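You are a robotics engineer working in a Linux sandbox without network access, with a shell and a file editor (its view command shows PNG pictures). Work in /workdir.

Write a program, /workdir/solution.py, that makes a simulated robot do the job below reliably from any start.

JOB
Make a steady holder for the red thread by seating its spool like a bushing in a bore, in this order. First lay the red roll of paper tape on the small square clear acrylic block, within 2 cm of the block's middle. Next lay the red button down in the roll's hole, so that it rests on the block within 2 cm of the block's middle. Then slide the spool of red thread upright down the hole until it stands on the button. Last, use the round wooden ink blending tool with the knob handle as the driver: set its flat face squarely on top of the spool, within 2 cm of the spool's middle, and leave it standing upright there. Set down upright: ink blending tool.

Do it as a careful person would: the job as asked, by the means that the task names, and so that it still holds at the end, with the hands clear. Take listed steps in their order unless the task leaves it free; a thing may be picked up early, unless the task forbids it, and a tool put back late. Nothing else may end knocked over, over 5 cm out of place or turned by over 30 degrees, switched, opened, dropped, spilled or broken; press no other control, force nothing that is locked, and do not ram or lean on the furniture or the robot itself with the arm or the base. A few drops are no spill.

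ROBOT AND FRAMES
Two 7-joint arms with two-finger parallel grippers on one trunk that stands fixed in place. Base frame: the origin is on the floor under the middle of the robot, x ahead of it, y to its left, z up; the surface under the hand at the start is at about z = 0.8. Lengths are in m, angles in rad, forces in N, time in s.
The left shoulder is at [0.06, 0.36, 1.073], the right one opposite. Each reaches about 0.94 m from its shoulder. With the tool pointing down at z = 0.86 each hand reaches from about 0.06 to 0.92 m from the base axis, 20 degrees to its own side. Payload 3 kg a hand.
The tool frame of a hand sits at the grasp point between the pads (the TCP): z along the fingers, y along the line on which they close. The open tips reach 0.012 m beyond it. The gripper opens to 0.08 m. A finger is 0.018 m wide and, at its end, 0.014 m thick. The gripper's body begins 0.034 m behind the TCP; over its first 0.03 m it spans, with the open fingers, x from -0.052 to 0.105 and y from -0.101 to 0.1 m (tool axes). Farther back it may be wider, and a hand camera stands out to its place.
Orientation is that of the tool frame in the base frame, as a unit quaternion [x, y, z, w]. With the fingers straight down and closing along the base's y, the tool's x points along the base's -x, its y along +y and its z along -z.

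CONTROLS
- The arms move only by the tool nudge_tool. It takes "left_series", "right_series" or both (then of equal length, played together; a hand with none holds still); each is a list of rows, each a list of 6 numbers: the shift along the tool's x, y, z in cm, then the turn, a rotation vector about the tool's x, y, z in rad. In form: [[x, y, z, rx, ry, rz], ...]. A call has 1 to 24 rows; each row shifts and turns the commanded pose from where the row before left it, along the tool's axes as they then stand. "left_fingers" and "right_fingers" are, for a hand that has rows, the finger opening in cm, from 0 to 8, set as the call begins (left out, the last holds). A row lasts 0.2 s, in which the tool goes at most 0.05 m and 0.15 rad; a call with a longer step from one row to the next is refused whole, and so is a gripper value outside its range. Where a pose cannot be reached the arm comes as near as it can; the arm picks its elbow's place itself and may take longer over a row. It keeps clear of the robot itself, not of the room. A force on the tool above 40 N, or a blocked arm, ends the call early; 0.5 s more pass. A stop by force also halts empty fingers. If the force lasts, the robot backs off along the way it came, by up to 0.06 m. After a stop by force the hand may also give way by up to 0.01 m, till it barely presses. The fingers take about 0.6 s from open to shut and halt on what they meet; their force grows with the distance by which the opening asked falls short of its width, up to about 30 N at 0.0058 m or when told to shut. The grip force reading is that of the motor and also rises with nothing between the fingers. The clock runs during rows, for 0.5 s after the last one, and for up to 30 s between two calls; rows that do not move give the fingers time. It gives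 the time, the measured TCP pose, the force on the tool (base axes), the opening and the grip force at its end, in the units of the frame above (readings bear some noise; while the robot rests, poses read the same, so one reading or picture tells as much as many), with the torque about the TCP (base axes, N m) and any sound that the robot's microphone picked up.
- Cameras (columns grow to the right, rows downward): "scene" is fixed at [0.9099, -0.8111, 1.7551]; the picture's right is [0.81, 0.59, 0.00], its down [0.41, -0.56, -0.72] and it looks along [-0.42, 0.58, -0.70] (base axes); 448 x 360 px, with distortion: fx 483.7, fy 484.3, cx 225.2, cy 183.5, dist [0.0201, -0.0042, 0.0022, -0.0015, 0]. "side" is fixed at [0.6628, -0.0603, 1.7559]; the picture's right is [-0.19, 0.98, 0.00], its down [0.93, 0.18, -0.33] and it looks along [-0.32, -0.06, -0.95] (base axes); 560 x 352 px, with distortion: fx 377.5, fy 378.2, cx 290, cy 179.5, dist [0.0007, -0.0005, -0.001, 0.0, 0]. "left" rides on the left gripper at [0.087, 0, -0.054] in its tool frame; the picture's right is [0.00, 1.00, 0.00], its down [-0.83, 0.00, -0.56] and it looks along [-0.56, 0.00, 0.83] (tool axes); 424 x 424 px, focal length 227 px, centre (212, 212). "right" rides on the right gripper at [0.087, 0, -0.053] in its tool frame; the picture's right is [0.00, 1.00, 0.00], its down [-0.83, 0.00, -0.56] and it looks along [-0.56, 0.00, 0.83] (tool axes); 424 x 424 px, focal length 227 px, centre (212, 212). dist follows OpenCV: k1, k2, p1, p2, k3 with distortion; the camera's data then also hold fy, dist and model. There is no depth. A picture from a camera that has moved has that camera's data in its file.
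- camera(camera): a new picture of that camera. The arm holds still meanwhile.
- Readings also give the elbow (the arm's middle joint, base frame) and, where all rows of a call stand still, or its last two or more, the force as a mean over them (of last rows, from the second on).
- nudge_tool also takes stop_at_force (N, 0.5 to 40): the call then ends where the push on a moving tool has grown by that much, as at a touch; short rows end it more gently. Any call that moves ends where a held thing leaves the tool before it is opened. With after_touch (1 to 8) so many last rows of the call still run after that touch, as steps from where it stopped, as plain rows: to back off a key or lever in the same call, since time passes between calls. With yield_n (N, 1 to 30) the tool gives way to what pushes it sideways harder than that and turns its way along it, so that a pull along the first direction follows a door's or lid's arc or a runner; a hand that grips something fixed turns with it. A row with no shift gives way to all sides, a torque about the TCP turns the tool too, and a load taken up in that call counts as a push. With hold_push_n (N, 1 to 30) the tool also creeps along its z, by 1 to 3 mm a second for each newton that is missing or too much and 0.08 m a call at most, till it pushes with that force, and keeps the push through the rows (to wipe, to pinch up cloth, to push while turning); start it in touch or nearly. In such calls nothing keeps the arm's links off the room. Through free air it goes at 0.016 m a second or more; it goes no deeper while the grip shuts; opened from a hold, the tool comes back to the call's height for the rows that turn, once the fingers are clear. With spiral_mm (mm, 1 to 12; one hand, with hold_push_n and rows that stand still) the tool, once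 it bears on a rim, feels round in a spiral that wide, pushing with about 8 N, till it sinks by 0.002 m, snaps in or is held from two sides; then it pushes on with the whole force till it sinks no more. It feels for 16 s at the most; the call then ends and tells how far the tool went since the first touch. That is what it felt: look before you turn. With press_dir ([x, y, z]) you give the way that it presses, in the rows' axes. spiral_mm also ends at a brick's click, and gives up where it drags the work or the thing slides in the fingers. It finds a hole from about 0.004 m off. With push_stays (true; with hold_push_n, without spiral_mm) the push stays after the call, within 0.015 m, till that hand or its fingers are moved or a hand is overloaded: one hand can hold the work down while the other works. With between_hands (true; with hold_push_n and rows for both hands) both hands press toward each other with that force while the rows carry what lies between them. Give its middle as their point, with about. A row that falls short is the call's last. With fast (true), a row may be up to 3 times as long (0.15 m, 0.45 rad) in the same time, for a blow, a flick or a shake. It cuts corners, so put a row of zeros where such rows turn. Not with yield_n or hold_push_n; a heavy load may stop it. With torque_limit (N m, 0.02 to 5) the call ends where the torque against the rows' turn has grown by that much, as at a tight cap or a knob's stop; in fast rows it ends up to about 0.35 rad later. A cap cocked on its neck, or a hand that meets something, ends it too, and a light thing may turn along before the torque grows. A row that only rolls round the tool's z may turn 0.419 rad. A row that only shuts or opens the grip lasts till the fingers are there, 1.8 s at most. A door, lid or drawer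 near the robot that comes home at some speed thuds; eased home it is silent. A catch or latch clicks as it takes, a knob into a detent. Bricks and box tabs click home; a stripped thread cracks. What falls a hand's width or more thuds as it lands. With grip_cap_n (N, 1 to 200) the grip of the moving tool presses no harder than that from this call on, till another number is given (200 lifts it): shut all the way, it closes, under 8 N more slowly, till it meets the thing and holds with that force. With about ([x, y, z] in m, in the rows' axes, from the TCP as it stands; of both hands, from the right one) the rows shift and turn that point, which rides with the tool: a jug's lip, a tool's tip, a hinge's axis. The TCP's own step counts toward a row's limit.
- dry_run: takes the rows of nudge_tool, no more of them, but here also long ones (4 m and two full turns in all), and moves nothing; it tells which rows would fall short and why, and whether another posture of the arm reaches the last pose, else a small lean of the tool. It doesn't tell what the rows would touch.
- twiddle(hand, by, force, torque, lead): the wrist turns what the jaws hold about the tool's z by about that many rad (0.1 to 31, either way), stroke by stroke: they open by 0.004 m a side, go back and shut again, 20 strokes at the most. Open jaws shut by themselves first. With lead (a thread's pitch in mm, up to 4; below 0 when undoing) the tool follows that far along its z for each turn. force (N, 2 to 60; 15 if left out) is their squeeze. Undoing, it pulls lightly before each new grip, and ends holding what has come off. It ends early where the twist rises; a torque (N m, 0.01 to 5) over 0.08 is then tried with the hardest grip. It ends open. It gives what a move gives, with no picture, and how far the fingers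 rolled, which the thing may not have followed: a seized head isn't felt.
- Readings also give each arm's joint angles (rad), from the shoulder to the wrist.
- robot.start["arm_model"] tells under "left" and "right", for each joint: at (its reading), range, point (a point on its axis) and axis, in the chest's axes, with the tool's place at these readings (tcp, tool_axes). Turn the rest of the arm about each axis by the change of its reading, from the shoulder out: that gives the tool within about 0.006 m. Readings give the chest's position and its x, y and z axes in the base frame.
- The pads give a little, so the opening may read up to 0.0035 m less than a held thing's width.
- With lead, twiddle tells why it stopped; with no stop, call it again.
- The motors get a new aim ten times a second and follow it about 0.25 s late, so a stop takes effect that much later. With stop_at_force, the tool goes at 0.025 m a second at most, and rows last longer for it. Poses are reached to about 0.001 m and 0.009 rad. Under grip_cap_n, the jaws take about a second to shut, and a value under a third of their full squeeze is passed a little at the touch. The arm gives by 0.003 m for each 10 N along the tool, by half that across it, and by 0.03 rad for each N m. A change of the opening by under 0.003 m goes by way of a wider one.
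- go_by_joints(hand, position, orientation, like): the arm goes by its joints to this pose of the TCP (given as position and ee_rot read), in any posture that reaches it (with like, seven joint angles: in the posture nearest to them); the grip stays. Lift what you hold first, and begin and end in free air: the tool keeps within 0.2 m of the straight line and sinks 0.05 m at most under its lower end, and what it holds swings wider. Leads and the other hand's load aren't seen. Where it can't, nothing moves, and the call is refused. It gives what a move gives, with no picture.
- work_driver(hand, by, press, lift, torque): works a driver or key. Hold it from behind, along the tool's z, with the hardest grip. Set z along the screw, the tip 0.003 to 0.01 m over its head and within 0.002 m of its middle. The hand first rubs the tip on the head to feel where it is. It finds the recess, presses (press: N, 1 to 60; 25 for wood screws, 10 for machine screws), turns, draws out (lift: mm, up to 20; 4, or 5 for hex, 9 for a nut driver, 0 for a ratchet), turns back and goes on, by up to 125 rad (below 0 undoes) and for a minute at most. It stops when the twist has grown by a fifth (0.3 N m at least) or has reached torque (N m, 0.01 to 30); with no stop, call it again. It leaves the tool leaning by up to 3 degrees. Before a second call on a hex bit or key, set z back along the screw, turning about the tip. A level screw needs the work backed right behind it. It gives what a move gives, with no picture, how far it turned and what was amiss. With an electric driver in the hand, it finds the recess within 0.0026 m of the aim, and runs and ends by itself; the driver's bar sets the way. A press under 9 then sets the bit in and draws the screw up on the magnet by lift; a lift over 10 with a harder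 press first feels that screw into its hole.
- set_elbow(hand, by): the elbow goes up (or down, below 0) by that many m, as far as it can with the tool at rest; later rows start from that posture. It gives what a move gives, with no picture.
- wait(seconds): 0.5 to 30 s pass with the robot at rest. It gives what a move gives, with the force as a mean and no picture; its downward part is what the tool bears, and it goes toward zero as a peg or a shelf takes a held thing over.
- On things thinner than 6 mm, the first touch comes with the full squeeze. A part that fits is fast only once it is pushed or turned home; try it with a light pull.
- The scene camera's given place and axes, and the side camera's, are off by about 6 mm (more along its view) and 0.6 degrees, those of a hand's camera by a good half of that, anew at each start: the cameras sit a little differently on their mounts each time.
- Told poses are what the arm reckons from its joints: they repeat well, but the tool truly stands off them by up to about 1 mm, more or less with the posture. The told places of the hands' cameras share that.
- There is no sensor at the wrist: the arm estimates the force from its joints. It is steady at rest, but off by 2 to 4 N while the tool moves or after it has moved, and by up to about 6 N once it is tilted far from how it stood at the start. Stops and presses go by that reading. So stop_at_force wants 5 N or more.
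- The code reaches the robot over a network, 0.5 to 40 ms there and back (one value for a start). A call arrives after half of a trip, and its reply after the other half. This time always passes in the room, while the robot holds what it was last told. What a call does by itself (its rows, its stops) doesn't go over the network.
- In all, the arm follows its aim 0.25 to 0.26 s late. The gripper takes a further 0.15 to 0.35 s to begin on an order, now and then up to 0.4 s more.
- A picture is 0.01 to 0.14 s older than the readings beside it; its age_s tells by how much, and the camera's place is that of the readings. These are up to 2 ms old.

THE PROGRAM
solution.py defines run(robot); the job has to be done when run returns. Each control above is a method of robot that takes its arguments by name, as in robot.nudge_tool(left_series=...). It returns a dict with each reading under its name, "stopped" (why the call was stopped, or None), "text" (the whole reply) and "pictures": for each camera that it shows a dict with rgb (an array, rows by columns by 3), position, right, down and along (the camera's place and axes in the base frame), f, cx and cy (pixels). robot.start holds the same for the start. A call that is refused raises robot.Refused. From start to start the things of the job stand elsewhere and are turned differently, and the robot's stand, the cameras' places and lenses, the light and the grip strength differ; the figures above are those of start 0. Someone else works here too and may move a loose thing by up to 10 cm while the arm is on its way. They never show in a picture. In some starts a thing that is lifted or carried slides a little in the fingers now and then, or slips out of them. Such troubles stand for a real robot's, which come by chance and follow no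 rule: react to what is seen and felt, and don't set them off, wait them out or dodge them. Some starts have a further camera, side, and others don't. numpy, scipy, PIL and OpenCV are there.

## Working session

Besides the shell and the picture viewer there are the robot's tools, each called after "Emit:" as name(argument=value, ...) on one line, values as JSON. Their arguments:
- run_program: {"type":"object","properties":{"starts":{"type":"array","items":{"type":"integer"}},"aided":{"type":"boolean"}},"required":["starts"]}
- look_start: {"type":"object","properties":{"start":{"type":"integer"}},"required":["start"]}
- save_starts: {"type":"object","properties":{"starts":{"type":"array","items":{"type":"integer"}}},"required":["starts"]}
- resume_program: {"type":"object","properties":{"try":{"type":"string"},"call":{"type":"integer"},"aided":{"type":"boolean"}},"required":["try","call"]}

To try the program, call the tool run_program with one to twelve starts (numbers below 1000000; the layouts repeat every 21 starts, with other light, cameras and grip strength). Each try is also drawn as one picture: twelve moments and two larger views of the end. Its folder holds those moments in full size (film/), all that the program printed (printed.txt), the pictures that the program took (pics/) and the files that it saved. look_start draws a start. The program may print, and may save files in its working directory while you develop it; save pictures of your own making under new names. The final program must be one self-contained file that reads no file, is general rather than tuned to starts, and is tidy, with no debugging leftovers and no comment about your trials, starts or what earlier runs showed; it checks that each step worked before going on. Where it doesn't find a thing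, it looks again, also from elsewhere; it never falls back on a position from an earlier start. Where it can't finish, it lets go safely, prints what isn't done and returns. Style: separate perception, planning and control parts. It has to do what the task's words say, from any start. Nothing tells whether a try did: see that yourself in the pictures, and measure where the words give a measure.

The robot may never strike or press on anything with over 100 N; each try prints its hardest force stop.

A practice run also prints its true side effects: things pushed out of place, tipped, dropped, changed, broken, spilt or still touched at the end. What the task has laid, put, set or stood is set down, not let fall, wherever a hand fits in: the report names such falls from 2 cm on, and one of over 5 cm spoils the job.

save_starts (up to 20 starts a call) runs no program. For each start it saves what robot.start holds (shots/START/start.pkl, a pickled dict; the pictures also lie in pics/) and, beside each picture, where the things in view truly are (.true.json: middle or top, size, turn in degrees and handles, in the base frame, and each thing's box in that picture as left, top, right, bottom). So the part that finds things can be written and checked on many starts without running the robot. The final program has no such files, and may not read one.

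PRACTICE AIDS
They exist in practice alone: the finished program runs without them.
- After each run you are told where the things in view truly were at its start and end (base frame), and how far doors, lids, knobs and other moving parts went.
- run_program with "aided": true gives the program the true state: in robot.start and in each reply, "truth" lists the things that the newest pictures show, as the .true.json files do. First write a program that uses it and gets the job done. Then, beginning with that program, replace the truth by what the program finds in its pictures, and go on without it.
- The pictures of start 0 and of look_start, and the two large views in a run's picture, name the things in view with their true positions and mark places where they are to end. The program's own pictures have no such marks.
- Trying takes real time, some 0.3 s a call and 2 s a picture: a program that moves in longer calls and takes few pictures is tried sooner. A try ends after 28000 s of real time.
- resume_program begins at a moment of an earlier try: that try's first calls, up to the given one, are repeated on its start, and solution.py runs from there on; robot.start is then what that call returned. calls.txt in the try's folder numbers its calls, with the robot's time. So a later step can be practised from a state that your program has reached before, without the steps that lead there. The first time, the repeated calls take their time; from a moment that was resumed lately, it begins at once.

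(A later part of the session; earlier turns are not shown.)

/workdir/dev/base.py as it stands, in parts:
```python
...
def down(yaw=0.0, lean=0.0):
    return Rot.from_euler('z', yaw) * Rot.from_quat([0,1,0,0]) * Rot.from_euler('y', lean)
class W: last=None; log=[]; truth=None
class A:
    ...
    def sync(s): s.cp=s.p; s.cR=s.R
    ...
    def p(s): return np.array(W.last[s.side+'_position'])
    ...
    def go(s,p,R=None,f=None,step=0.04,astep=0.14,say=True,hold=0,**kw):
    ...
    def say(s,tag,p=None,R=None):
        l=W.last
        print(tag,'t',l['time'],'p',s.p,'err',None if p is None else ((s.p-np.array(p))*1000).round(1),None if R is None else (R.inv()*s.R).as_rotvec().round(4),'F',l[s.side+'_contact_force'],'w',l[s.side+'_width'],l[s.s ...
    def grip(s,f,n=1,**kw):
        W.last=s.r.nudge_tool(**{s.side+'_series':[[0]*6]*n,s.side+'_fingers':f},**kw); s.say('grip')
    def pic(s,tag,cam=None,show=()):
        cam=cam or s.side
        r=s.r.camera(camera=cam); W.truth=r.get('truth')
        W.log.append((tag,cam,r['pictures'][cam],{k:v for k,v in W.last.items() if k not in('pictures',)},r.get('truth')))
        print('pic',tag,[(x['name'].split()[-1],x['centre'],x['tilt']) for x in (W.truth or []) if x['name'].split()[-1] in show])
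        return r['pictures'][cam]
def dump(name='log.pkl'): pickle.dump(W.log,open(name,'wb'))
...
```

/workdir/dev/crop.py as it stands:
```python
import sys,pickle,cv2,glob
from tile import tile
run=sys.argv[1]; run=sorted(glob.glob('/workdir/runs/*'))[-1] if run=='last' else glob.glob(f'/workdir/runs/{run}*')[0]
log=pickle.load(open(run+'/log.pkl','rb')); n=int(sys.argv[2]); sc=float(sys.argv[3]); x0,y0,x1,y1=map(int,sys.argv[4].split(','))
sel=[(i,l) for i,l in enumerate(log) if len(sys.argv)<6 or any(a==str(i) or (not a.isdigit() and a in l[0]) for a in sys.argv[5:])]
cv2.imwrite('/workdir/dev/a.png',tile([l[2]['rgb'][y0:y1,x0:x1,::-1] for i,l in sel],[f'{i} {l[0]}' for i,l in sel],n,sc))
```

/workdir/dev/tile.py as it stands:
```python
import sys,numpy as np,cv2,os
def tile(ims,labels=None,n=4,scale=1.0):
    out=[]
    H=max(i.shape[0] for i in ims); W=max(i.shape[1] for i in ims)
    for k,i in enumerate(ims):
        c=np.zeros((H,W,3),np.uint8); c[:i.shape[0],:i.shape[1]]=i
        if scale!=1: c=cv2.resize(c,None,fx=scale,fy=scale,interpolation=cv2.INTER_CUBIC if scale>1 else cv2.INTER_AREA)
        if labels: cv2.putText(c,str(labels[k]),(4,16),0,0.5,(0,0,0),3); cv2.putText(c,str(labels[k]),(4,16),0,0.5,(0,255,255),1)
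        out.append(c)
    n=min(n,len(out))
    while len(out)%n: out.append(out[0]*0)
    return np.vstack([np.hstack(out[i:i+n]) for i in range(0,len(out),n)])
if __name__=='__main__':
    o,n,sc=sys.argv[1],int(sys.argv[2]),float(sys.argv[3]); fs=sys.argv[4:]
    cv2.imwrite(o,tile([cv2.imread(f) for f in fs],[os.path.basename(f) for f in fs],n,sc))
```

View /workdir/dev/a.png

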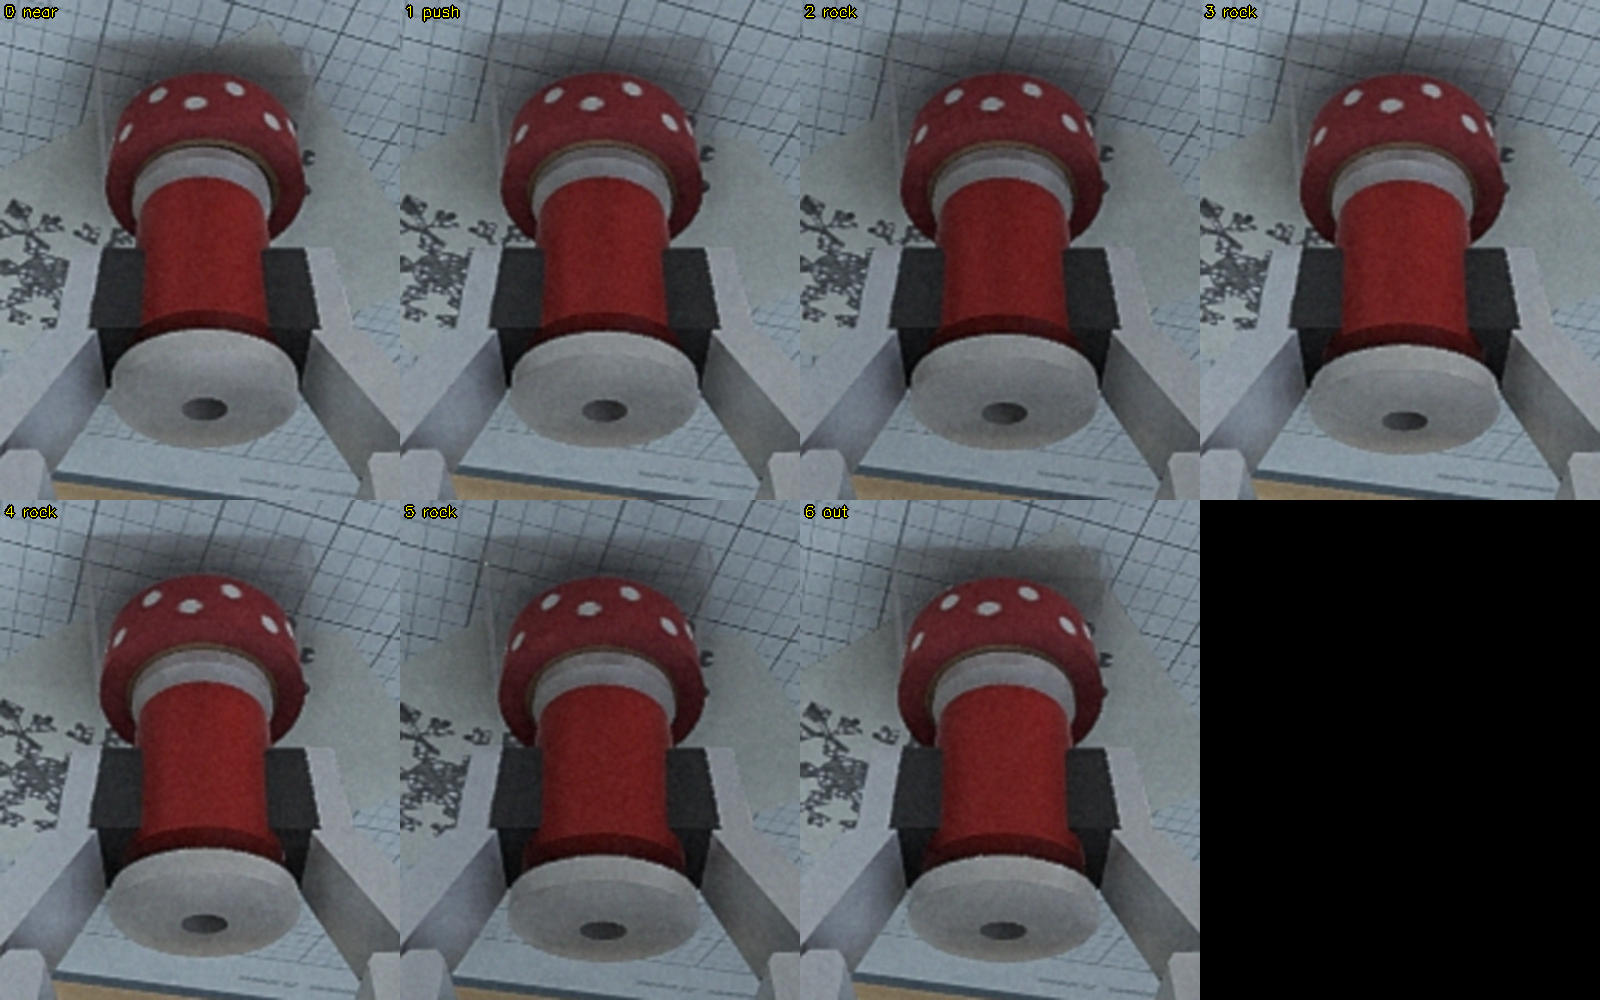

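```bash
cd /workdir; tail -18 runs/009_start0/calls.txt; cat > dev/e8.py <<'E'
def run(robot):
    R=A(robot,'right'); S=['spool','roll','block']
    R.grip(5); R.sync(); c=R.p.copy(); R0=down(0.3)
    R.pic('rel',show=S)
    R.go([c[0],c[1],0.90],R0,step=0.02); R.grip(0); R.pic('above',show=S)
    R.go([c[0],c[1],0.885],R0,step=0.005)
    for f in (5,10,20,30,30):
        W.last=robot.nudge_tool(right_series=[[0]*6]*20,hold_push_n=f); R.say(f'push{f}')
    R.pic('push',show=S)
    R.sync(); R.go(R.p+[0,0,0.003])
    R.go(R.p-[0,0,0.02],step=0.001);R.pic('push40',show=S)
    R.go(R.p+[0,0,0.02],step=0.002); R.pic('out',show=S)
    dump()
E
cat dev/base.py dev/e8.py > solution.py
```

```text
46 46.0 s nudge_tool
47 47.1 s nudge_tool
48 47.1 s camera
49 49.7 s nudge_tool
50 52.2 s nudge_tool
51 54.7 s nudge_tool
52 57.2 s nudge_tool
53 57.2 s camera
54 61.7 s nudge_tool
55 61.7 s camera
56 66.2 s nudge_tool
57 66.2 s camera
58 70.7 s nudge_tool
59 70.7 s camera
60 75.2 s nudge_tool
61 75.2 s camera
62 78.0 s nudge_tool
63 78.0 s camera
```

Emit:
resume_program(try="009_start0", call=60, aided=true)

```text
start 0: the program ran to its end; ended at 109 s after 17 calls; force stops 1, the hardest at 40 N; side effects: none; picture: runs/010_start0/film.png
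truly, at the start (base frame, m): red paper tape roll middle [0.353, -0.225, 0.807], turned -166.0 degrees; small acrylic block middle [0.662, -0.058, 0.809], turned -75.0 degrees; button middle [0.532, -0.38, 0.802], turned 92.0 degrees; thread spool middle [0.443, 0.155, 0.821], turned 37.0 degrees; ink blending tool middle [0.366, 0.137, 0.832], turned 111.0 degrees; large acrylic block middle [0.605, 0.225, 0.806], turned -82.0 degrees; cream note card middle [0.705, 0.225, 0.8], turned -87.0 degrees; white background card middle [0.62, 0.35, 0.8], turned -94.0 degrees; blue ink pad lid middle [0.805, 0.225, 0.812], turned -95.0 degrees; blue ink pad middle [0.805, 0.225, 0.807], turned -95.0 degrees; button middle [0.505, -0.25, 0.802], turned -90.0 degrees; noel stamp middle [0.785, 0.32, 0.813], turned -100.0 degrees; teal sparkle pen middle [0.577, -0.415, 0.806], turned 92.0 degrees; fine-tip glue bottle middle [0.505, -0.45, 0.812], turned -90.0 degrees; glue nozzle middle [0.545, -0.45, 0.812], turned -90.0 degrees; silver sparkle pen middle [0.614, -0.418, 0.806], turned 95.0 degrees
truly, at the end (base frame, m): red paper tape roll middle [0.67, -0.058, 0.822], turned -169.0 degrees; small acrylic block middle [0.666, -0.057, 0.809], turned -74.0 degrees; thread spool middle [0.671, -0.058, 0.85], turned 1.0 degrees; ink blending tool middle [0.366, 0.137, 0.832], turned 111.0 degrees; medium silver snowflake middle [0.68, -0.046, 0.804], turned -88.0 degrees; white card panel middle [0.721, -0.054, 0.804], turned -129.0 degrees; grid paper pad middle [0.725, -0.061, 0.802], turned -90.0 degrees; small silver snowflake middle [0.721, -0.016, 0.804], turned -67.0 degrees; large silver snowflake middle [0.737, -0.083, 0.804], turned -33.0 degrees; practice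 card middle [0.857, -0.193, 0.816], turned -100.0 degrees; aqua snowflake middle [0.832, -0.228, 0.817], turned -77.0 degrees; scratched cutting plate middle [0.851, -0.207, 0.814], turned -96.0 degrees; frosted base plate middle [0.852, -0.212, 0.807], turned -97.0 degrees; yellow plastic shim middle [0.858, -0.209, 0.812], turned -93.0 degrees; button middle [0.505, -0.25, 0.802], turned -90.0 degrees; art brush middle [0.565, 0.57, 0.805], turned -88.0 degrees
grip t 77.5 p [ 0.6651 -0.0558  0.8562] err None None F [1.5, 1.8, 0.1] w 0.05 0.0 stop 
pic rel [('roll', [0.665, -0.056, 0.822], 0), ('block', [0.664, -0.057, 0.809], 0), ('spool', [0.665, -0.056, 0.85], 5)]
go t 78.6 p [ 0.6618 -0.0572  0.8842] err [ -3.3  -1.4 -15.8] [0.0107 0.0097 0.0009] F [-0.4, 1.1, 1.3] w 0.05 0.2 stop 
grip t 79.7 p [ 0.6618 -0.057   0.8852] err None None F [-0.9, 1.3, 3.6] w 0.0 23.2 stop 
pic above [('roll', [0.666, -0.061, 0.822], 0), ('block', [0.664, -0.058, 0.809], 0), ('spool', [0.667, -0.061, 0.85], 8)]
go t 81.0 p [ 0.6634 -0.0567  0.8844] err [-1.7 -0.9 -0.6] [ 0.0102 -0.0005  0.0009] F [-3.6, -1.5, 30.1] w 0.0 23.4 stop 
push5 t 85.5 p [ 0.6621 -0.0572  0.8851] err None None F [-0.3, 1.8, 4.8] w 0.0 23.8 stop 
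push10 t 90.0 p [ 0.6623 -0.0569  0.8849] err None None F [-0.6, 1.4, 9.9] w 0.0 22.7 stop 
push20 t 94.5 p [ 0.6629 -0.0564  0.8845] err None None F [-2.2, 0.9, 20.0] w 0.0 24.0 stop 
push30 t 99.0 p [ 0.6638 -0.0556  0.8843] err None None F [-2.2, 0.8, 29.7] w 0.0 23.5 stop 
push30 t 103.5 p [ 0.6643 -0.0553  0.8843] err None None F [-2.4, 1.8, 29.1] w 0.0 24.2 stop 
pic push [('roll', [0.669, -0.059, 0.821], 1), ('block', [0.665, -0.057, 0.809], 1), ('spool', [0.67, -0.059, 0.849], 7)]
go t 104.2 p [ 0.6637 -0.0556  0.8843] err [-0.6 -0.3 -3. ] [-0.0068  0.005  -0.002 ] F [-1.0, 2.6, 23.6] w 0.0 23.3 stop 
go t 106.7 p [ 0.6648 -0.0532  0.8851] err [ 1.1  2.4 20.8] [-0.0062  0.0011 -0.    ] F [-0.6, 1.8, 7.0] w 0.0138 0.1 stop stopped in row 10 (right hand): the force on the tool passed
pic push40 [('roll', [0.67, -0.059, 0.822], 2), ('block', [0.665, -0.057, 0.809], 2), ('spool', [0.671, -0.061, 0.85], 9)]
go t 109.4 p [ 0.6651 -0.0551  0.903 ] err [ 0.3 -1.9 -2.1] [ 0.0003 -0.002   0.    ] F [0.5, 1.6, 0.6] w 0.0 0.1 stop 
pic out [('roll', [0.67, -0.058, 0.822], 0), ('block', [0.666, -0.057, 0.809], 0), ('spool', [0.671, -0.058, 0.85], 6)]
```

```bash
cd /workdir; python3 dev/crop.py last 5 2.5 135,170,295,330
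```

```text
(no output)
```

View /workdir/dev/a.png

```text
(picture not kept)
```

```bash
cd /workdir; cat > dev/e9.py <<'E'
def run(robot):
    R=A(robot,'right')
    R0=R.R; p0=R.p; b=np.array([0,0,0.0296]); S=['spool','roll','block']
    foot=p0+R0.apply(b); hole=np.array([foot[0],foot[1],0.829])
    u=R0.apply([1,0,0]); u[2]=0; u/=np.linalg.norm(u); v=np.cross([0,0,1],u)
    def pose(s,h,a,t=0):
        Rn=Rot.from_rotvec(v*a)*R0
        return hole+u*s+v*t+[0,0,h]-Rn.apply(b),Rn
    def rep(tag):
        f=R.p+R.R.apply(b)-hole
        print('##',tag,'s,t,h',(np.array([f@u,f@v,f[2]])*1000).round(1),'tilt',round(np.degrees((R.R*R0.inv()).as_rotvec()@v),1),'F',np.round([np.dot(W.last['right_contact_force'],a) for a in (u,v,[0,0,1])],1),'T',W.last['right_ft_torque'],(W.last['stopped'] or '')[:50],[(x['name'].split()[-1],x['centre'],x['tilt']) for x in W.last['truth'] if x['name'].split()[-1] in S][:3])
    a=0.52
    R.go(*pose(0,0.012,0),step=0.005,say=False)
    R.go(*pose(0,0.012,a),step=0.005,astep=0.06,say=False); rep('tilt'); R.pic('tilt')
    for h in (0.005,0.003,0.001,-0.001,-0.003,-0.005,-0.007):
        R.go(*pose(-0.0005,h,a),step=0.001,say=False); rep(f'h{h}')
        if h in (0.003,-0.003,-0.007): R.pic('dip')
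    for aa,h in ((0.42,-0.008),(0.32,-0.010),(0.24,-0.012),(0.16,-0.014),(0.08,-0.015),(0,-0.016)):
        R.go(*pose(0,h,aa),step=0.001,astep=0.025,say=False); rep(f'a{aa}'); R.pic('right')
    dump()
E
cat dev/base.py dev/e9.py > solution.py
```

```text
(no output)
```

Emit:
resume_program(try="005_start0", call=46, aided=true)

```text
start 0: the program ran to its end; ended at 66 s after 25 calls; force stops 0; side effects: spool red is still touched; picture: runs/011_start0/film.png
truly, at the start (base frame, m): red paper tape roll middle [0.353, -0.225, 0.807], turned -166.0 degrees; small acrylic block middle [0.662, -0.058, 0.809], turned -75.0 degrees; button middle [0.532, -0.38, 0.802], turned 92.0 degrees; thread spool middle [0.443, 0.155, 0.821], turned 37.0 degrees; ink blending tool middle [0.366, 0.137, 0.832], turned 111.0 degrees; large acrylic block middle [0.605, 0.225, 0.806], turned -82.0 degrees; cream note card middle [0.705, 0.225, 0.8], turned -87.0 degrees; white background card middle [0.62, 0.35, 0.8], turned -94.0 degrees; blue ink pad lid middle [0.805, 0.225, 0.812], turned -95.0 degrees; blue ink pad middle [0.805, 0.225, 0.807], turned -95.0 degrees; button middle [0.505, -0.25, 0.802], turned -90.0 degrees; noel stamp middle [0.785, 0.32, 0.813], turned -100.0 degrees; teal sparkle pen middle [0.577, -0.415, 0.806], turned 92.0 degrees; fine-tip glue bottle middle [0.505, -0.45, 0.812], turned -90.0 degrees; glue nozzle middle [0.545, -0.45, 0.812], turned -90.0 degrees; silver sparkle pen middle [0.614, -0.418, 0.806], turned 95.0 degrees
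truly, at the end (base frame, m): red paper tape roll middle [0.662, -0.056, 0.821], turned -167.0 degrees; small acrylic block middle [0.663, -0.057, 0.809], turned -75.0 degrees; button middle [0.663, -0.057, 0.816], turned 92.0 degrees; thread spool middle [0.664, -0.056, 0.85], turned 4.0 degrees; ink blending tool middle [0.366, 0.137, 0.832], turned 111.0 degrees; medium silver snowflake middle [0.678, -0.047, 0.804], turned -88.0 degrees; white card panel middle [0.719, -0.054, 0.804], turned -129.0 degrees; grid paper pad middle [0.724, -0.061, 0.802], turned -90.0 degrees; small silver snowflake middle [0.72, -0.017, 0.804], turned -67.0 degrees; large silver snowflake middle [0.735, -0.083, 0.804], turned -34.0 degrees; practice card middle [0.856, -0.193, 0.816], turned -100.0 degrees; aqua snowflake middle [0.832, -0.228, 0.817], turned -77.0 degrees; scratched cutting plate middle [0.851, -0.208, 0.814], turned -96.0 degrees; frosted base plate middle [0.852, -0.212, 0.807], turned -97.0 degrees; yellow plastic shim middle [0.858, -0.209, 0.812], turned -93.0 degrees; button middle [0.505, -0.25, 0.802], turned -90.0 degrees
9)]
## h0.003 s,t,h [ 0.1 -0.4  2.5] tilt 29.7 F [ 1.  -1.7  0.8] T [-0.07, -0.08, 0.08]  [('roll', [0.66, -0.059, 0.822], 0), ('block', [0.662, -0.058, 0.809], 0), ('spool', [0.651, -0.061, 0.849], 29)]
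pic dip []
## h0.001 s,t,h [-0.1 -0.2  1.9] tilt 29.8 F [ 0.7 -1.3  3.4] T [-0.05, -0.05, 0.11]  [('roll', [0.659, -0.059, 0.822], 0), ('block', [0.662, -0.058, 0.809], 0), ('spool', [0.651, -0.061, 0.849], 29)]
## h-0.001 s,t,h [-0.1 -0.3  1.7] tilt 29.9 F [ 1.1 -0.5  7.5] T [-0.02, -0.06, 0.14]  [('roll', [0.659, -0.059, 0.821], 1), ('block', [0.662, -0.058, 0.809], 1), ('spool', [0.651, -0.061, 0.848], 29)]
## h-0.003 s,t,h [-0.5 -0.7  1.3] tilt 30.1 F [ 2.  -0.3 11. ] T [0.03, -0.1, 0.11]  [('roll', [0.66, -0.058, 0.821], 0), ('block', [0.662, -0.058, 0.809], 0), ('spool', [0.651, -0.061, 0.848], 30)]
pic dip []
## h-0.005 s,t,h [-0.9 -1.   0.9] tilt 30.2 F [ 2.2  0.1 12. ] T [0.01, -0.12, 0.09]  [('roll', [0.66, -0.058, 0.821], 1), ('block', [0.663, -0.058, 0.809], 1), ('spool', [0.652, -0.06, 0.848], 30)]
## h-0.007 s,t,h [-1.4 -1.2  0.7] tilt 30.4 F [ 1.8  0.5 15.1] T [0.07, -0.2, 0.11]  [('roll', [0.66, -0.058, 0.821], 1), ('block', [0.663, -0.057, 0.809], 1), ('spool', [0.652, -0.06, 0.847], 30)]
pic dip []
## a0.42 s,t,h [-1.5 -1.4  0.2] tilt 24.6 F [ 1.2 -0.8 14.9] T [0.02, -0.23, -0.08]  [('roll', [0.66, -0.057, 0.821], 1), ('block', [0.663, -0.057, 0.809], 1), ('spool', [0.654, -0.059, 0.848], 24)]
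pic right []
## a0.32 s,t,h [-1.9 -1.7  0. ] tilt 19.0 F [ 2.2  0.3 17.7] T [0.19, -0.26, 0.05]  [('roll', [0.66, -0.057, 0.821], 1), ('block', [0.663, -0.057, 0.809], 1), ('spool', [0.656, -0.058, 0.848], 19)]
pic right []
## a0.24 s,t,h [-2.1 -1.5 -0.5] tilt 14.5 F [ 4.1 -1.2 21.2] T [0.06, -0.06, 0.0]  [('roll', [0.661, -0.057, 0.821], 1), ('block', [0.663, -0.057, 0.809], 1), ('spool', [0.658, -0.058, 0.849], 15)]
pic right []
## a0.16 s,t,h [-2.5 -1.7 -0.7] tilt 9.7 F [ 4.7  0.5 24.1] T [-0.1, -0.12, -0.02]  [('roll', [0.661, -0.057, 0.821], 0), ('block', [0.663, -0.057, 0.809], 0), ('spool', [0.66, -0.057, 0.849], 10)]
pic right []
## a0.08 s,t,h [-3.3 -1.7 -0.6] tilt 5.4 F [ 4.4 -0.6 26.8] T [-0.03, -0.05, -0.04]  [('roll', [0.661, -0.057, 0.821], 0), ('block', [0.663, -0.057, 0.809], 0), ('spool', [0.662, -0.056, 0.849], 5)]
pic right []
## a0 s,t,h [-3.7 -2.1 -0.5] tilt 0.6 F [ 4.6 -0.3 28.5] T [-0.12, -0.04, 0.06]  [('roll', [0.662, -0.056, 0.821], 1), ('block', [0.663, -0.057, 0.809], 0), ('spool', [0.664, -0.056, 0.85], 1)]
pic right []
```

```bash
cd /workdir; grep '##' $(ls -d runs/*|tail -1)/printed.txt; python3 dev/crop.py last 5 2.2 135,180,295,380
```

```text
## tilt s,t,h [ 0.4 -1.2 12.2] tilt 29.7 F [-0.1 -1.2  0. ] T [0.06, -0.14, 0.04]  [('roll', [0.661, -0.058, 0.822], 0), ('block', [0.662, -0.058, 0.809], 0), ('spool', [0.651, -0.061, 0.859], 29)]
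## h0.005 s,t,h [ 0.3 -0.4  4.5] tilt 29.7 F [ 0.2 -0.9  0.8] T [-0.06, -0.09, 0.19]  [('roll', [0.66, -0.058, 0.822], 0), ('block', [0.662, -0.058, 0.809], 0), ('spool', [0.651, -0.061, 0.852], 29)]
## h0.003 s,t,h [ 0.1 -0.4  2.5] tilt 29.7 F [ 1.  -1.7  0.8] T [-0.07, -0.08, 0.08]  [('roll', [0.66, -0.059, 0.822], 0), ('block', [0.662, -0.058, 0.809], 0), ('spool', [0.651, -0.061, 0.849], 29)]
## h0.001 s,t,h [-0.1 -0.2  1.9] tilt 29.8 F [ 0.7 -1.3  3.4] T [-0.05, -0.05, 0.11]  [('roll', [0.659, -0.059, 0.822], 0), ('block', [0.662, -0.058, 0.809], 0), ('spool', [0.651, -0.061, 0.849], 29)]
## h-0.001 s,t,h [-0.1 -0.3  1.7] tilt 29.9 F [ 1.1 -0.5  7.5] T [-0.02, -0.06, 0.14]  [('roll', [0.659, -0.059, 0.821], 1), ('block', [0.662, -0.058, 0.809], 1), ('spool', [0.651, -0.061, 0.848], 29)]
## h-0.003 s,t,h [-0.5 -0.7  1.3] tilt 30.1 F [ 2.  -0.3 11. ] T [0.03, -0.1, 0.11]  [('roll', [0.66, -0.058, 0.821], 0), ('block', [0.662, -0.058, 0.809], 0), ('spool', [0.651, -0.061, 0.848], 30)]
## h-0.005 s,t,h [-0.9 -1.   0.9] tilt 30.2 F [ 2.2  0.1 12. ] T [0.01, -0.12, 0.09]  [('roll', [0.66, -0.058, 0.821], 1), ('block', [0.663, -0.058, 0.809], 1), ('spool', [0.652, -0.06, 0.848], 30)]
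## h-0.007 s,t,h [-1.4 -1.2  0.7] tilt 30.4 F [ 1.8  0.5 15.1] T [0.07, -0.2, 0.11]  [('roll', [0.66, -0.058, 0.821], 1), ('block', [0.663, -0.057, 0.809], 1), ('spool', [0.652, -0.06, 0.847], 30)]
## a0.42 s,t,h [-1.5 -1.4  0.2] tilt 24.6 F [ 1.2 -0.8 14.9] T [0.02, -0.23, -0.08]  [('roll', [0.66, -0.057, 0.821], 1), ('block', [0.663, -0.057, 0.809], 1), ('spool', [0.654, -0.059, 0.848], 24)]
## a0.32 s,t,h [-1.9 -1.7  0. ] tilt 19.0 F [ 2.2  0.3 17.7] T [0.19, -0.26, 0.05]  [('roll', [0.66, -0.057, 0.821], 1), ('block', [0.663, -0.057, 0.809], 1), ('spool', [0.656, -0.058, 0.848], 19)]
## a0.24 s,t,h [-2.1 -1.5 -0.5] tilt 14.5 F [ 4.1 -1.2 21.2] T [0.06, -0.06, 0.0]  [('roll', [0.661, -0.057, 0.821], 1), ('block', [0.663, -0.057, 0.809], 1), ('spool', [0.658, -0.058, 0.849], 15)]
## a0.16 s,t,h [-2.5 -1.7 -0.7] tilt 9.7 F [ 4.7  0.5 24.1] T [-0.1, -0.12, -0.02]  [('roll', [0.661, -0.057, 0.821], 0), ('block', [0.663, -0.057, 0.809], 0), ('spool', [0.66, -0.057, 0.849], 10)]
## a0.08 s,t,h [-3.3 -1.7 -0.6] tilt 5.4 F [ 4.4 -0.6 26.8] T [-0.03, -0.05, -0.04]  [('roll', [0.661, -0.057, 0.821], 0), ('block', [0.663, -0.057, 0.809], 0), ('spool', [0.662, -0.056, 0.849], 5)]
## a0 s,t,h [-3.7 -2.1 -0.5] tilt 0.6 F [ 4.6 -0.3 28.5] T [-0.12, -0.04, 0.06]  [('roll', [0.662, -0.056, 0.821], 1), ('block', [0.663, -0.057, 0.809], 0), ('spool', [0.664, -0.056, 0.85], 1)]
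```

View /workdir/dev/a.png

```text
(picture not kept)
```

```bash
cd /workdir; cat > dev/ins.py <<'E'
class Ins:
    def __init__(s,H,b,hole,sign=1,axis='y'):
        s.H=H; s.b=np.array(b); s.hole=np.array(hole); s.R0=H.R
        u=s.R0.apply([sign,0,0] if axis=='y' else [0,sign,0]); u[2]=0; s.u=u/np.linalg.norm(u); s.v=np.cross([0,0,1],s.u); s.bias=np.zeros(3)
    def pose(s,x,h,a,t=0,c=0):
        Rn=Rot.from_rotvec(s.v*a+s.u*c)*s.R0
        return s.hole+s.u*x+s.v*t+[0,0,h]-Rn.apply(s.b),Rn
    def foot(s):
        f=s.H.p+s.H.R.apply(s.b)-s.hole; return np.array([f@s.u,f@s.v,f[2]])
    def F(s): return np.array([np.dot(W.last[s.H.side+'_contact_force'],a) for a in (s.u,s.v,[0,0,1])])
    def rep(s,tag):
        S=['spool','roll','block']
        print('##',tag,'s,t,h',(s.foot()*1000).round(1),'tilt',round(np.degrees((s.H.R*s.R0.inv()).as_rotvec()@s.v),1),'F',s.F().round(1),'T',np.round([np.dot(W.last[s.H.side+'_ft_torque'],a) for a in (s.u,s.v)],2),(W.last['stopped'] or '')[:50],[(x['name'].split()[-1],x['centre'],x['tilt']) for x in W.last['truth'] if x['name'].split()[-1] in S][:3])
    def step(s,F,a,x=0,c=0,gain=0.7,tag='',dmax=0.004):
        f=s.foot(); s.bias[:2]+=gain*(np.array([x,0])-f[:2]); s.bias[2]-=np.clip((F-s.F()[2])/2000,-dmax,dmax)
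        s.H.go(*s.pose(x+s.bias[0],s.bias[2],a,s.bias[1],c),step=0.0015,astep=0.025,say=False); s.rep(f'{tag} F{F} a{a}')
E
cat > dev/e10.py <<'E'
def run(robot):
    R=A(robot,'right'); b=np.array([0,0,0.0296]); foot=R.p+R.R.apply(b)
    I=Ins(R,b,[foot[0],foot[1],0.829]); a=0.52
    R.go(*I.pose(0,0.012,0),step=0.005,say=False)
    R.go(*I.pose(0,0.012,a),step=0.005,astep=0.06,say=False)
    R.go(*I.pose(-0.0005,0.002,a),step=0.001,say=False); I.bias[2]=0.002; I.rep('in')
    for F in (8,16,24,28,30,30,30,30): I.step(F,a,-0.0005)
    R.pic('deep')
    for aa in (0.45,0.38,0.31,0.24,0.18,0.12,0.06,0,0): I.step(30,aa,-0.0005); R.pic('right')
    dump()
E
cat dev/base.py dev/ins.py dev/e10.py > solution.py
```

```text
(no output)
```

Emit:
resume_program(try="005_start0", call=46, aided=true)

```text
start 0: the program ran to its end; ended at 70 s after 30 calls; force stops 0; side effects: spool red tipped; washi red is still touched; spool red is still touched; picture: runs/012_start0/film.png
truly, at the start (base frame, m): red paper tape roll middle [0.353, -0.225, 0.807], turned -166.0 degrees; small acrylic block middle [0.662, -0.058, 0.809], turned -75.0 degrees; button middle [0.532, -0.38, 0.802], turned 92.0 degrees; thread spool middle [0.443, 0.155, 0.821], turned 37.0 degrees; ink blending tool middle [0.366, 0.137, 0.832], turned 111.0 degrees; large acrylic block middle [0.605, 0.225, 0.806], turned -82.0 degrees; cream note card middle [0.705, 0.225, 0.8], turned -87.0 degrees; white background card middle [0.62, 0.35, 0.8], turned -94.0 degrees; blue ink pad lid middle [0.805, 0.225, 0.812], turned -95.0 degrees; blue ink pad middle [0.805, 0.225, 0.807], turned -95.0 degrees; button middle [0.505, -0.25, 0.802], turned -90.0 degrees; noel stamp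 middle [0.785, 0.32, 0.813], turned -100.0 degrees; teal sparkle pen middle [0.577, -0.415, 0.806], turned 92.0 degrees; fine-tip glue bottle middle [0.505, -0.45, 0.812], turned -90.0 degrees; glue nozzle middle [0.545, -0.45, 0.812], turned -90.0 degrees; silver sparkle pen middle [0.614, -0.418, 0.806], turned 95.0 degrees
truly, at the end (base frame, m): red paper tape roll middle [0.678, -0.053, 0.821], turned -163.0 degrees; small acrylic block middle [0.671, -0.056, 0.809], turned -75.0 degrees; thread spool middle [0.667, -0.057, 0.841], turned -10.0 degrees; ink blending tool middle [0.366, 0.137, 0.832], turned 111.0 degrees; medium silver snowflake middle [0.682, -0.046, 0.804], turned -88.0 degrees; white card panel middle [0.724, -0.053, 0.804], turned -129.0 degrees; grid paper pad middle [0.725, -0.061, 0.802], turned -90.0 degrees; small silver snowflake middle [0.724, -0.016, 0.804], turned -67.0 degrees; large silver snowflake middle [0.739, -0.082, 0.804], turned -33.0 degrees; practice card middle [0.857, -0.193, 0.816], turned -100.0 degrees; aqua snowflake middle [0.832, -0.228, 0.817], turned -77.0 degrees; scratched cutting plate middle [0.851, -0.207, 0.814], turned -96.0 degrees; frosted base plate middle [0.852, -0.212, 0.807], turned -97.0 degrees; yellow plastic shim middle [0.858, -0.209, 0.812], turned -93.0 degrees; button middle [0.505, -0.25, 0.802], turned -90.0 degrees; cream note card middle [0.705, 0.225, 0.8], turned -87.0 degrees
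]
##  F30 a0.52 s,t,h [ 0.6 -0.2 -5.4] tilt 30.9 F [ 8.2 -1.2 25.8] T [-0.1   0.25]  [('roll', [0.662, -0.058, 0.821], 0), ('block', [0.663, -0.058, 0.809], 0), ('spool', [0.651, -0.061, 0.844], 44)]
##  F30 a0.52 s,t,h [-0.2 -0.5 -8.1] tilt 30.9 F [ 7.2 -1.6 24.3] T [-0.05  0.33]  [('roll', [0.664, -0.057, 0.821], 0), ('block', [0.664, -0.057, 0.809], 0), ('spool', [0.652, -0.061, 0.842], 51)]
##  F30 a0.52 s,t,h [ -1.1  -0.3 -12.4] tilt 31.0 F [ 6.8 -2.6 22.9] T [0.02 0.3 ]  [('roll', [0.667, -0.056, 0.821], 0), ('block', [0.664, -0.057, 0.809], 0), ('spool', [0.653, -0.061, 0.84], 61)]
pic deep []
##  F30 a0.45 s,t,h [ -1.6  -0.3 -13.7] tilt 27.2 F [ 6.5 -1.9 23.2] T [-0.03  0.45]  [('roll', [0.669, -0.056, 0.821], 0), ('block', [0.665, -0.057, 0.809], 0), ('spool', [0.655, -0.06, 0.84], 61)]
pic right []
##  F30 a0.38 s,t,h [ -0.9  -0.1 -14.8] tilt 23.2 F [11.6  0.2 34.4] T [ 0.18 -0.03]  [('roll', [0.67, -0.056, 0.821], 0), ('block', [0.665, -0.057, 0.809], 0), ('spool', [0.656, -0.06, 0.84], 61)]
pic right []
##  F30 a0.31 s,t,h [ -0.3   0.1 -15.7] tilt 18.8 F [ 7.2 -2.3 23.6] T [0.08 0.31]  [('roll', [0.67, -0.056, 0.821], 0), ('block', [0.666, -0.057, 0.809], 0), ('spool', [0.658, -0.06, 0.84], 60)]
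pic right []
##  F30 a0.24 s,t,h [ -0.8   0.  -16.3] tilt 15.0 F [ 8.2 -1.9 27.2] T [0.1  0.32]  [('roll', [0.672, -0.055, 0.821], 0), ('block', [0.666, -0.057, 0.809], 0), ('spool', [0.66, -0.059, 0.84], 59)]
pic right []
##  F30 a0.18 s,t,h [ -1.4   0.3 -17. ] tilt 11.4 F [10.4 -0.8 30.2] T [-0.01  0.42]  [('roll', [0.674, -0.055, 0.821], 0), ('block', [0.668, -0.057, 0.809], 0), ('spool', [0.662, -0.059, 0.84], 59)]
pic right []
##  F30 a0.12 s,t,h [ -0.3   0.3 -17.2] tilt 7.9 F [ 8.5 -0.2 29.4] T [0.05 0.38]  [('roll', [0.675, -0.055, 0.821], 0), ('block', [0.668, -0.056, 0.809], 0), ('spool', [0.662, -0.058, 0.84], 58)]
pic right []
##  F30 a0.06 s,t,h [ -0.2   0.1 -17.6] tilt 4.5 F [ 9.9 -0.6 31.9] T [0.08 0.22]  [('roll', [0.676, -0.054, 0.821], 0), ('block', [0.669, -0.056, 0.809], 0), ('spool', [0.664, -0.058, 0.841], 57)]
pic right []
##  F30 a0 s,t,h [ -1.3   0.3 -17.7] tilt 1.4 F [ 7.5 -2.  29.8] T [0.18 0.32]  [('roll', [0.678, -0.054, 0.821], 0), ('block', [0.671, -0.056, 0.809], 0), ('spool', [0.666, -0.057, 0.841], 57)]
pic right []
##  F30 a0 s,t,h [ -1.5   0.2 -17.8] tilt 1.6 F [ 4.1 -1.9 28.6] T [0.16 0.33]  [('roll', [0.678, -0.053, 0.821], 0), ('block', [0.671, -0.056, 0.809], 0), ('spool', [0.667, -0.057, 0.841], 57)]
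pic right []
```

```bash
cd /workdir; grep '##' $(ls -d runs/*|tail -1)/printed.txt; python3 dev/crop.py last 5 2.0 135,180,295,380
```

```text
## in s,t,h [0.1 0.1 2.2] tilt 29.7 F [ 0.7 -1.7  1. ] T [0.09 0.1 ]  [('roll', [0.66, -0.059, 0.822], 0), ('block', [0.662, -0.058, 0.809], 0), ('spool', [0.651, -0.062, 0.849], 29)]
##  F8 a0.52 s,t,h [-1.1 -0.5  1.7] tilt 29.9 F [ 2.  -1.1  6.5] T [0.1  0.11]  [('roll', [0.66, -0.059, 0.822], 0), ('block', [0.662, -0.058, 0.809], 0), ('spool', [0.652, -0.061, 0.849], 29)]
##  F16 a0.52 s,t,h [-1.1 -0.9  1. ] tilt 30.3 F [ 1.3  0.1 12.8] T [0.02 0.16]  [('roll', [0.66, -0.058, 0.821], 1), ('block', [0.662, -0.058, 0.809], 1), ('spool', [0.652, -0.061, 0.848], 30)]
##  F24 a0.52 s,t,h [-1.3 -0.8  0.6] tilt 30.6 F [ 0.9 -0.7 18.1] T [-0.07  0.17]  [('roll', [0.66, -0.058, 0.821], 1), ('block', [0.662, -0.058, 0.809], 1), ('spool', [0.652, -0.061, 0.847], 30)]
##  F28 a0.52 s,t,h [-0.9 -0.3 -0.4] tilt 30.8 F [ 4.2 -0.6 24.1] T [-0.03  0.21]  [('roll', [0.66, -0.058, 0.821], 1), ('block', [0.663, -0.058, 0.809], 1), ('spool', [0.652, -0.061, 0.847], 32)]
##  F30 a0.52 s,t,h [ 0.4 -0.6 -2.5] tilt 30.9 F [ 5.9 -0.8 24.3] T [-0.06  0.19]  [('roll', [0.661, -0.058, 0.821], 0), ('block', [0.663, -0.058, 0.809], 0), ('spool', [0.651, -0.061, 0.845], 37)]
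##  F30 a0.52 s,t,h [ 0.6 -0.2 -5.4] tilt 30.9 F [ 8.2 -1.2 25.8] T [-0.1   0.25]  [('roll', [0.662, -0.058, 0.821], 0), ('block', [0.663, -0.058, 0.809], 0), ('spool', [0.651, -0.061, 0.844], 44)]
##  F30 a0.52 s,t,h [-0.2 -0.5 -8.1] tilt 30.9 F [ 7.2 -1.6 24.3] T [-0.05  0.33]  [('roll', [0.664, -0.057, 0.821], 0), ('block', [0.664, -0.057, 0.809], 0), ('spool', [0.652, -0.061, 0.842], 51)]
##  F30 a0.52 s,t,h [ -1.1  -0.3 -12.4] tilt 31.0 F [ 6.8 -2.6 22.9] T [0.02 0.3 ]  [('roll', [0.667, -0.056, 0.821], 0), ('block', [0.664, -0.057, 0.809], 0), ('spool', [0.653, -0.061, 0.84], 61)]
##  F30 a0.45 s,t,h [ -1.6  -0.3 -13.7] tilt 27.2 F [ 6.5 -1.9 23.2] T [-0.03  0.45]  [('roll', [0.669, -0.056, 0.821], 0), ('block', [0.665, -0.057, 0.809], 0), ('spool', [0.655, -0.06, 0.84], 61)]
##  F30 a0.38 s,t,h [ -0.9  -0.1 -14.8] tilt 23.2 F [11.6  0.2 34.4] T [ 0.18 -0.03]  [('roll', [0.67, -0.056, 0.821], 0), ('block', [0.665, -0.057, 0.809], 0), ('spool', [0.656, -0.06, 0.84], 61)]
##  F30 a0.31 s,t,h [ -0.3   0.1 -15.7] tilt 18.8 F [ 7.2 -2.3 23.6] T [0.08 0.31]  [('roll', [0.67, -0.056, 0.821], 0), ('block', [0.666, -0.057, 0.809], 0), ('spool', [0.658, -0.06, 0.84], 60)]
##  F30 a0.24 s,t,h [ -0.8   0.  -16.3] tilt 15.0 F [ 8.2 -1.9 27.2] T [0.1  0.32]  [('roll', [0.672, -0.055, 0.821], 0), ('block', [0.666, -0.057, 0.809], 0), ('spool', [0.66, -0.059, 0.84], 59)]
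##  F30 a0.18 s,t,h [ -1.4   0.3 -17. ] tilt 11.4 F [10.4 -0.8 30.2] T [-0.01  0.42]  [('roll', [0.674, -0.055, 0.821], 0), ('block', [0.668, -0.057, 0.809], 0), ('spool', [0.662, -0.059, 0.84], 59)]
##  F30 a0.12 s,t,h [ -0.3   0.3 -17.2] tilt 7.9 F [ 8.5 -0.2 29.4] T [0.05 0.38]  [('roll', [0.675, -0.055, 0.821], 0), ('block', [0.668, -0.056, 0.809], 0), ('spool', [0.662, -0.058, 0.84], 58)]
##  F30 a0.06 s,t,h [ -0.2   0.1 -17.6] tilt 4.5 F [ 9.9 -0.6 31.9] T [0.08 0.22]  [('roll', [0.676, -0.054, 0.821], 0), ('block', [0.669, -0.056, 0.809], 0), ('spool', [0.664, -0.058, 0.841], 57)]
##  F30 a0 s,t,h [ -1.3   0.3 -17.7] tilt 1.4 F [ 7.5 -2.  29.8] T [0.18 0.32]  [('roll', [0.678, -0.054, 0.821], 0), ('block', [0.671, -0.056, 0.809], 0), ('spool', [0.666, -0.057, 0.841], 57)]
##  F30 a0 s,t,h [ -1.5   0.2 -17.8] tilt 1.6 F [ 4.1 -1.9 28.6] T [0.16 0.33]  [('roll', [0.678, -0.053, 0.821], 0), ('block', [0.671, -0.056, 0.809], 0), ('spool', [0.667, -0.057, 0.841], 57)]
```

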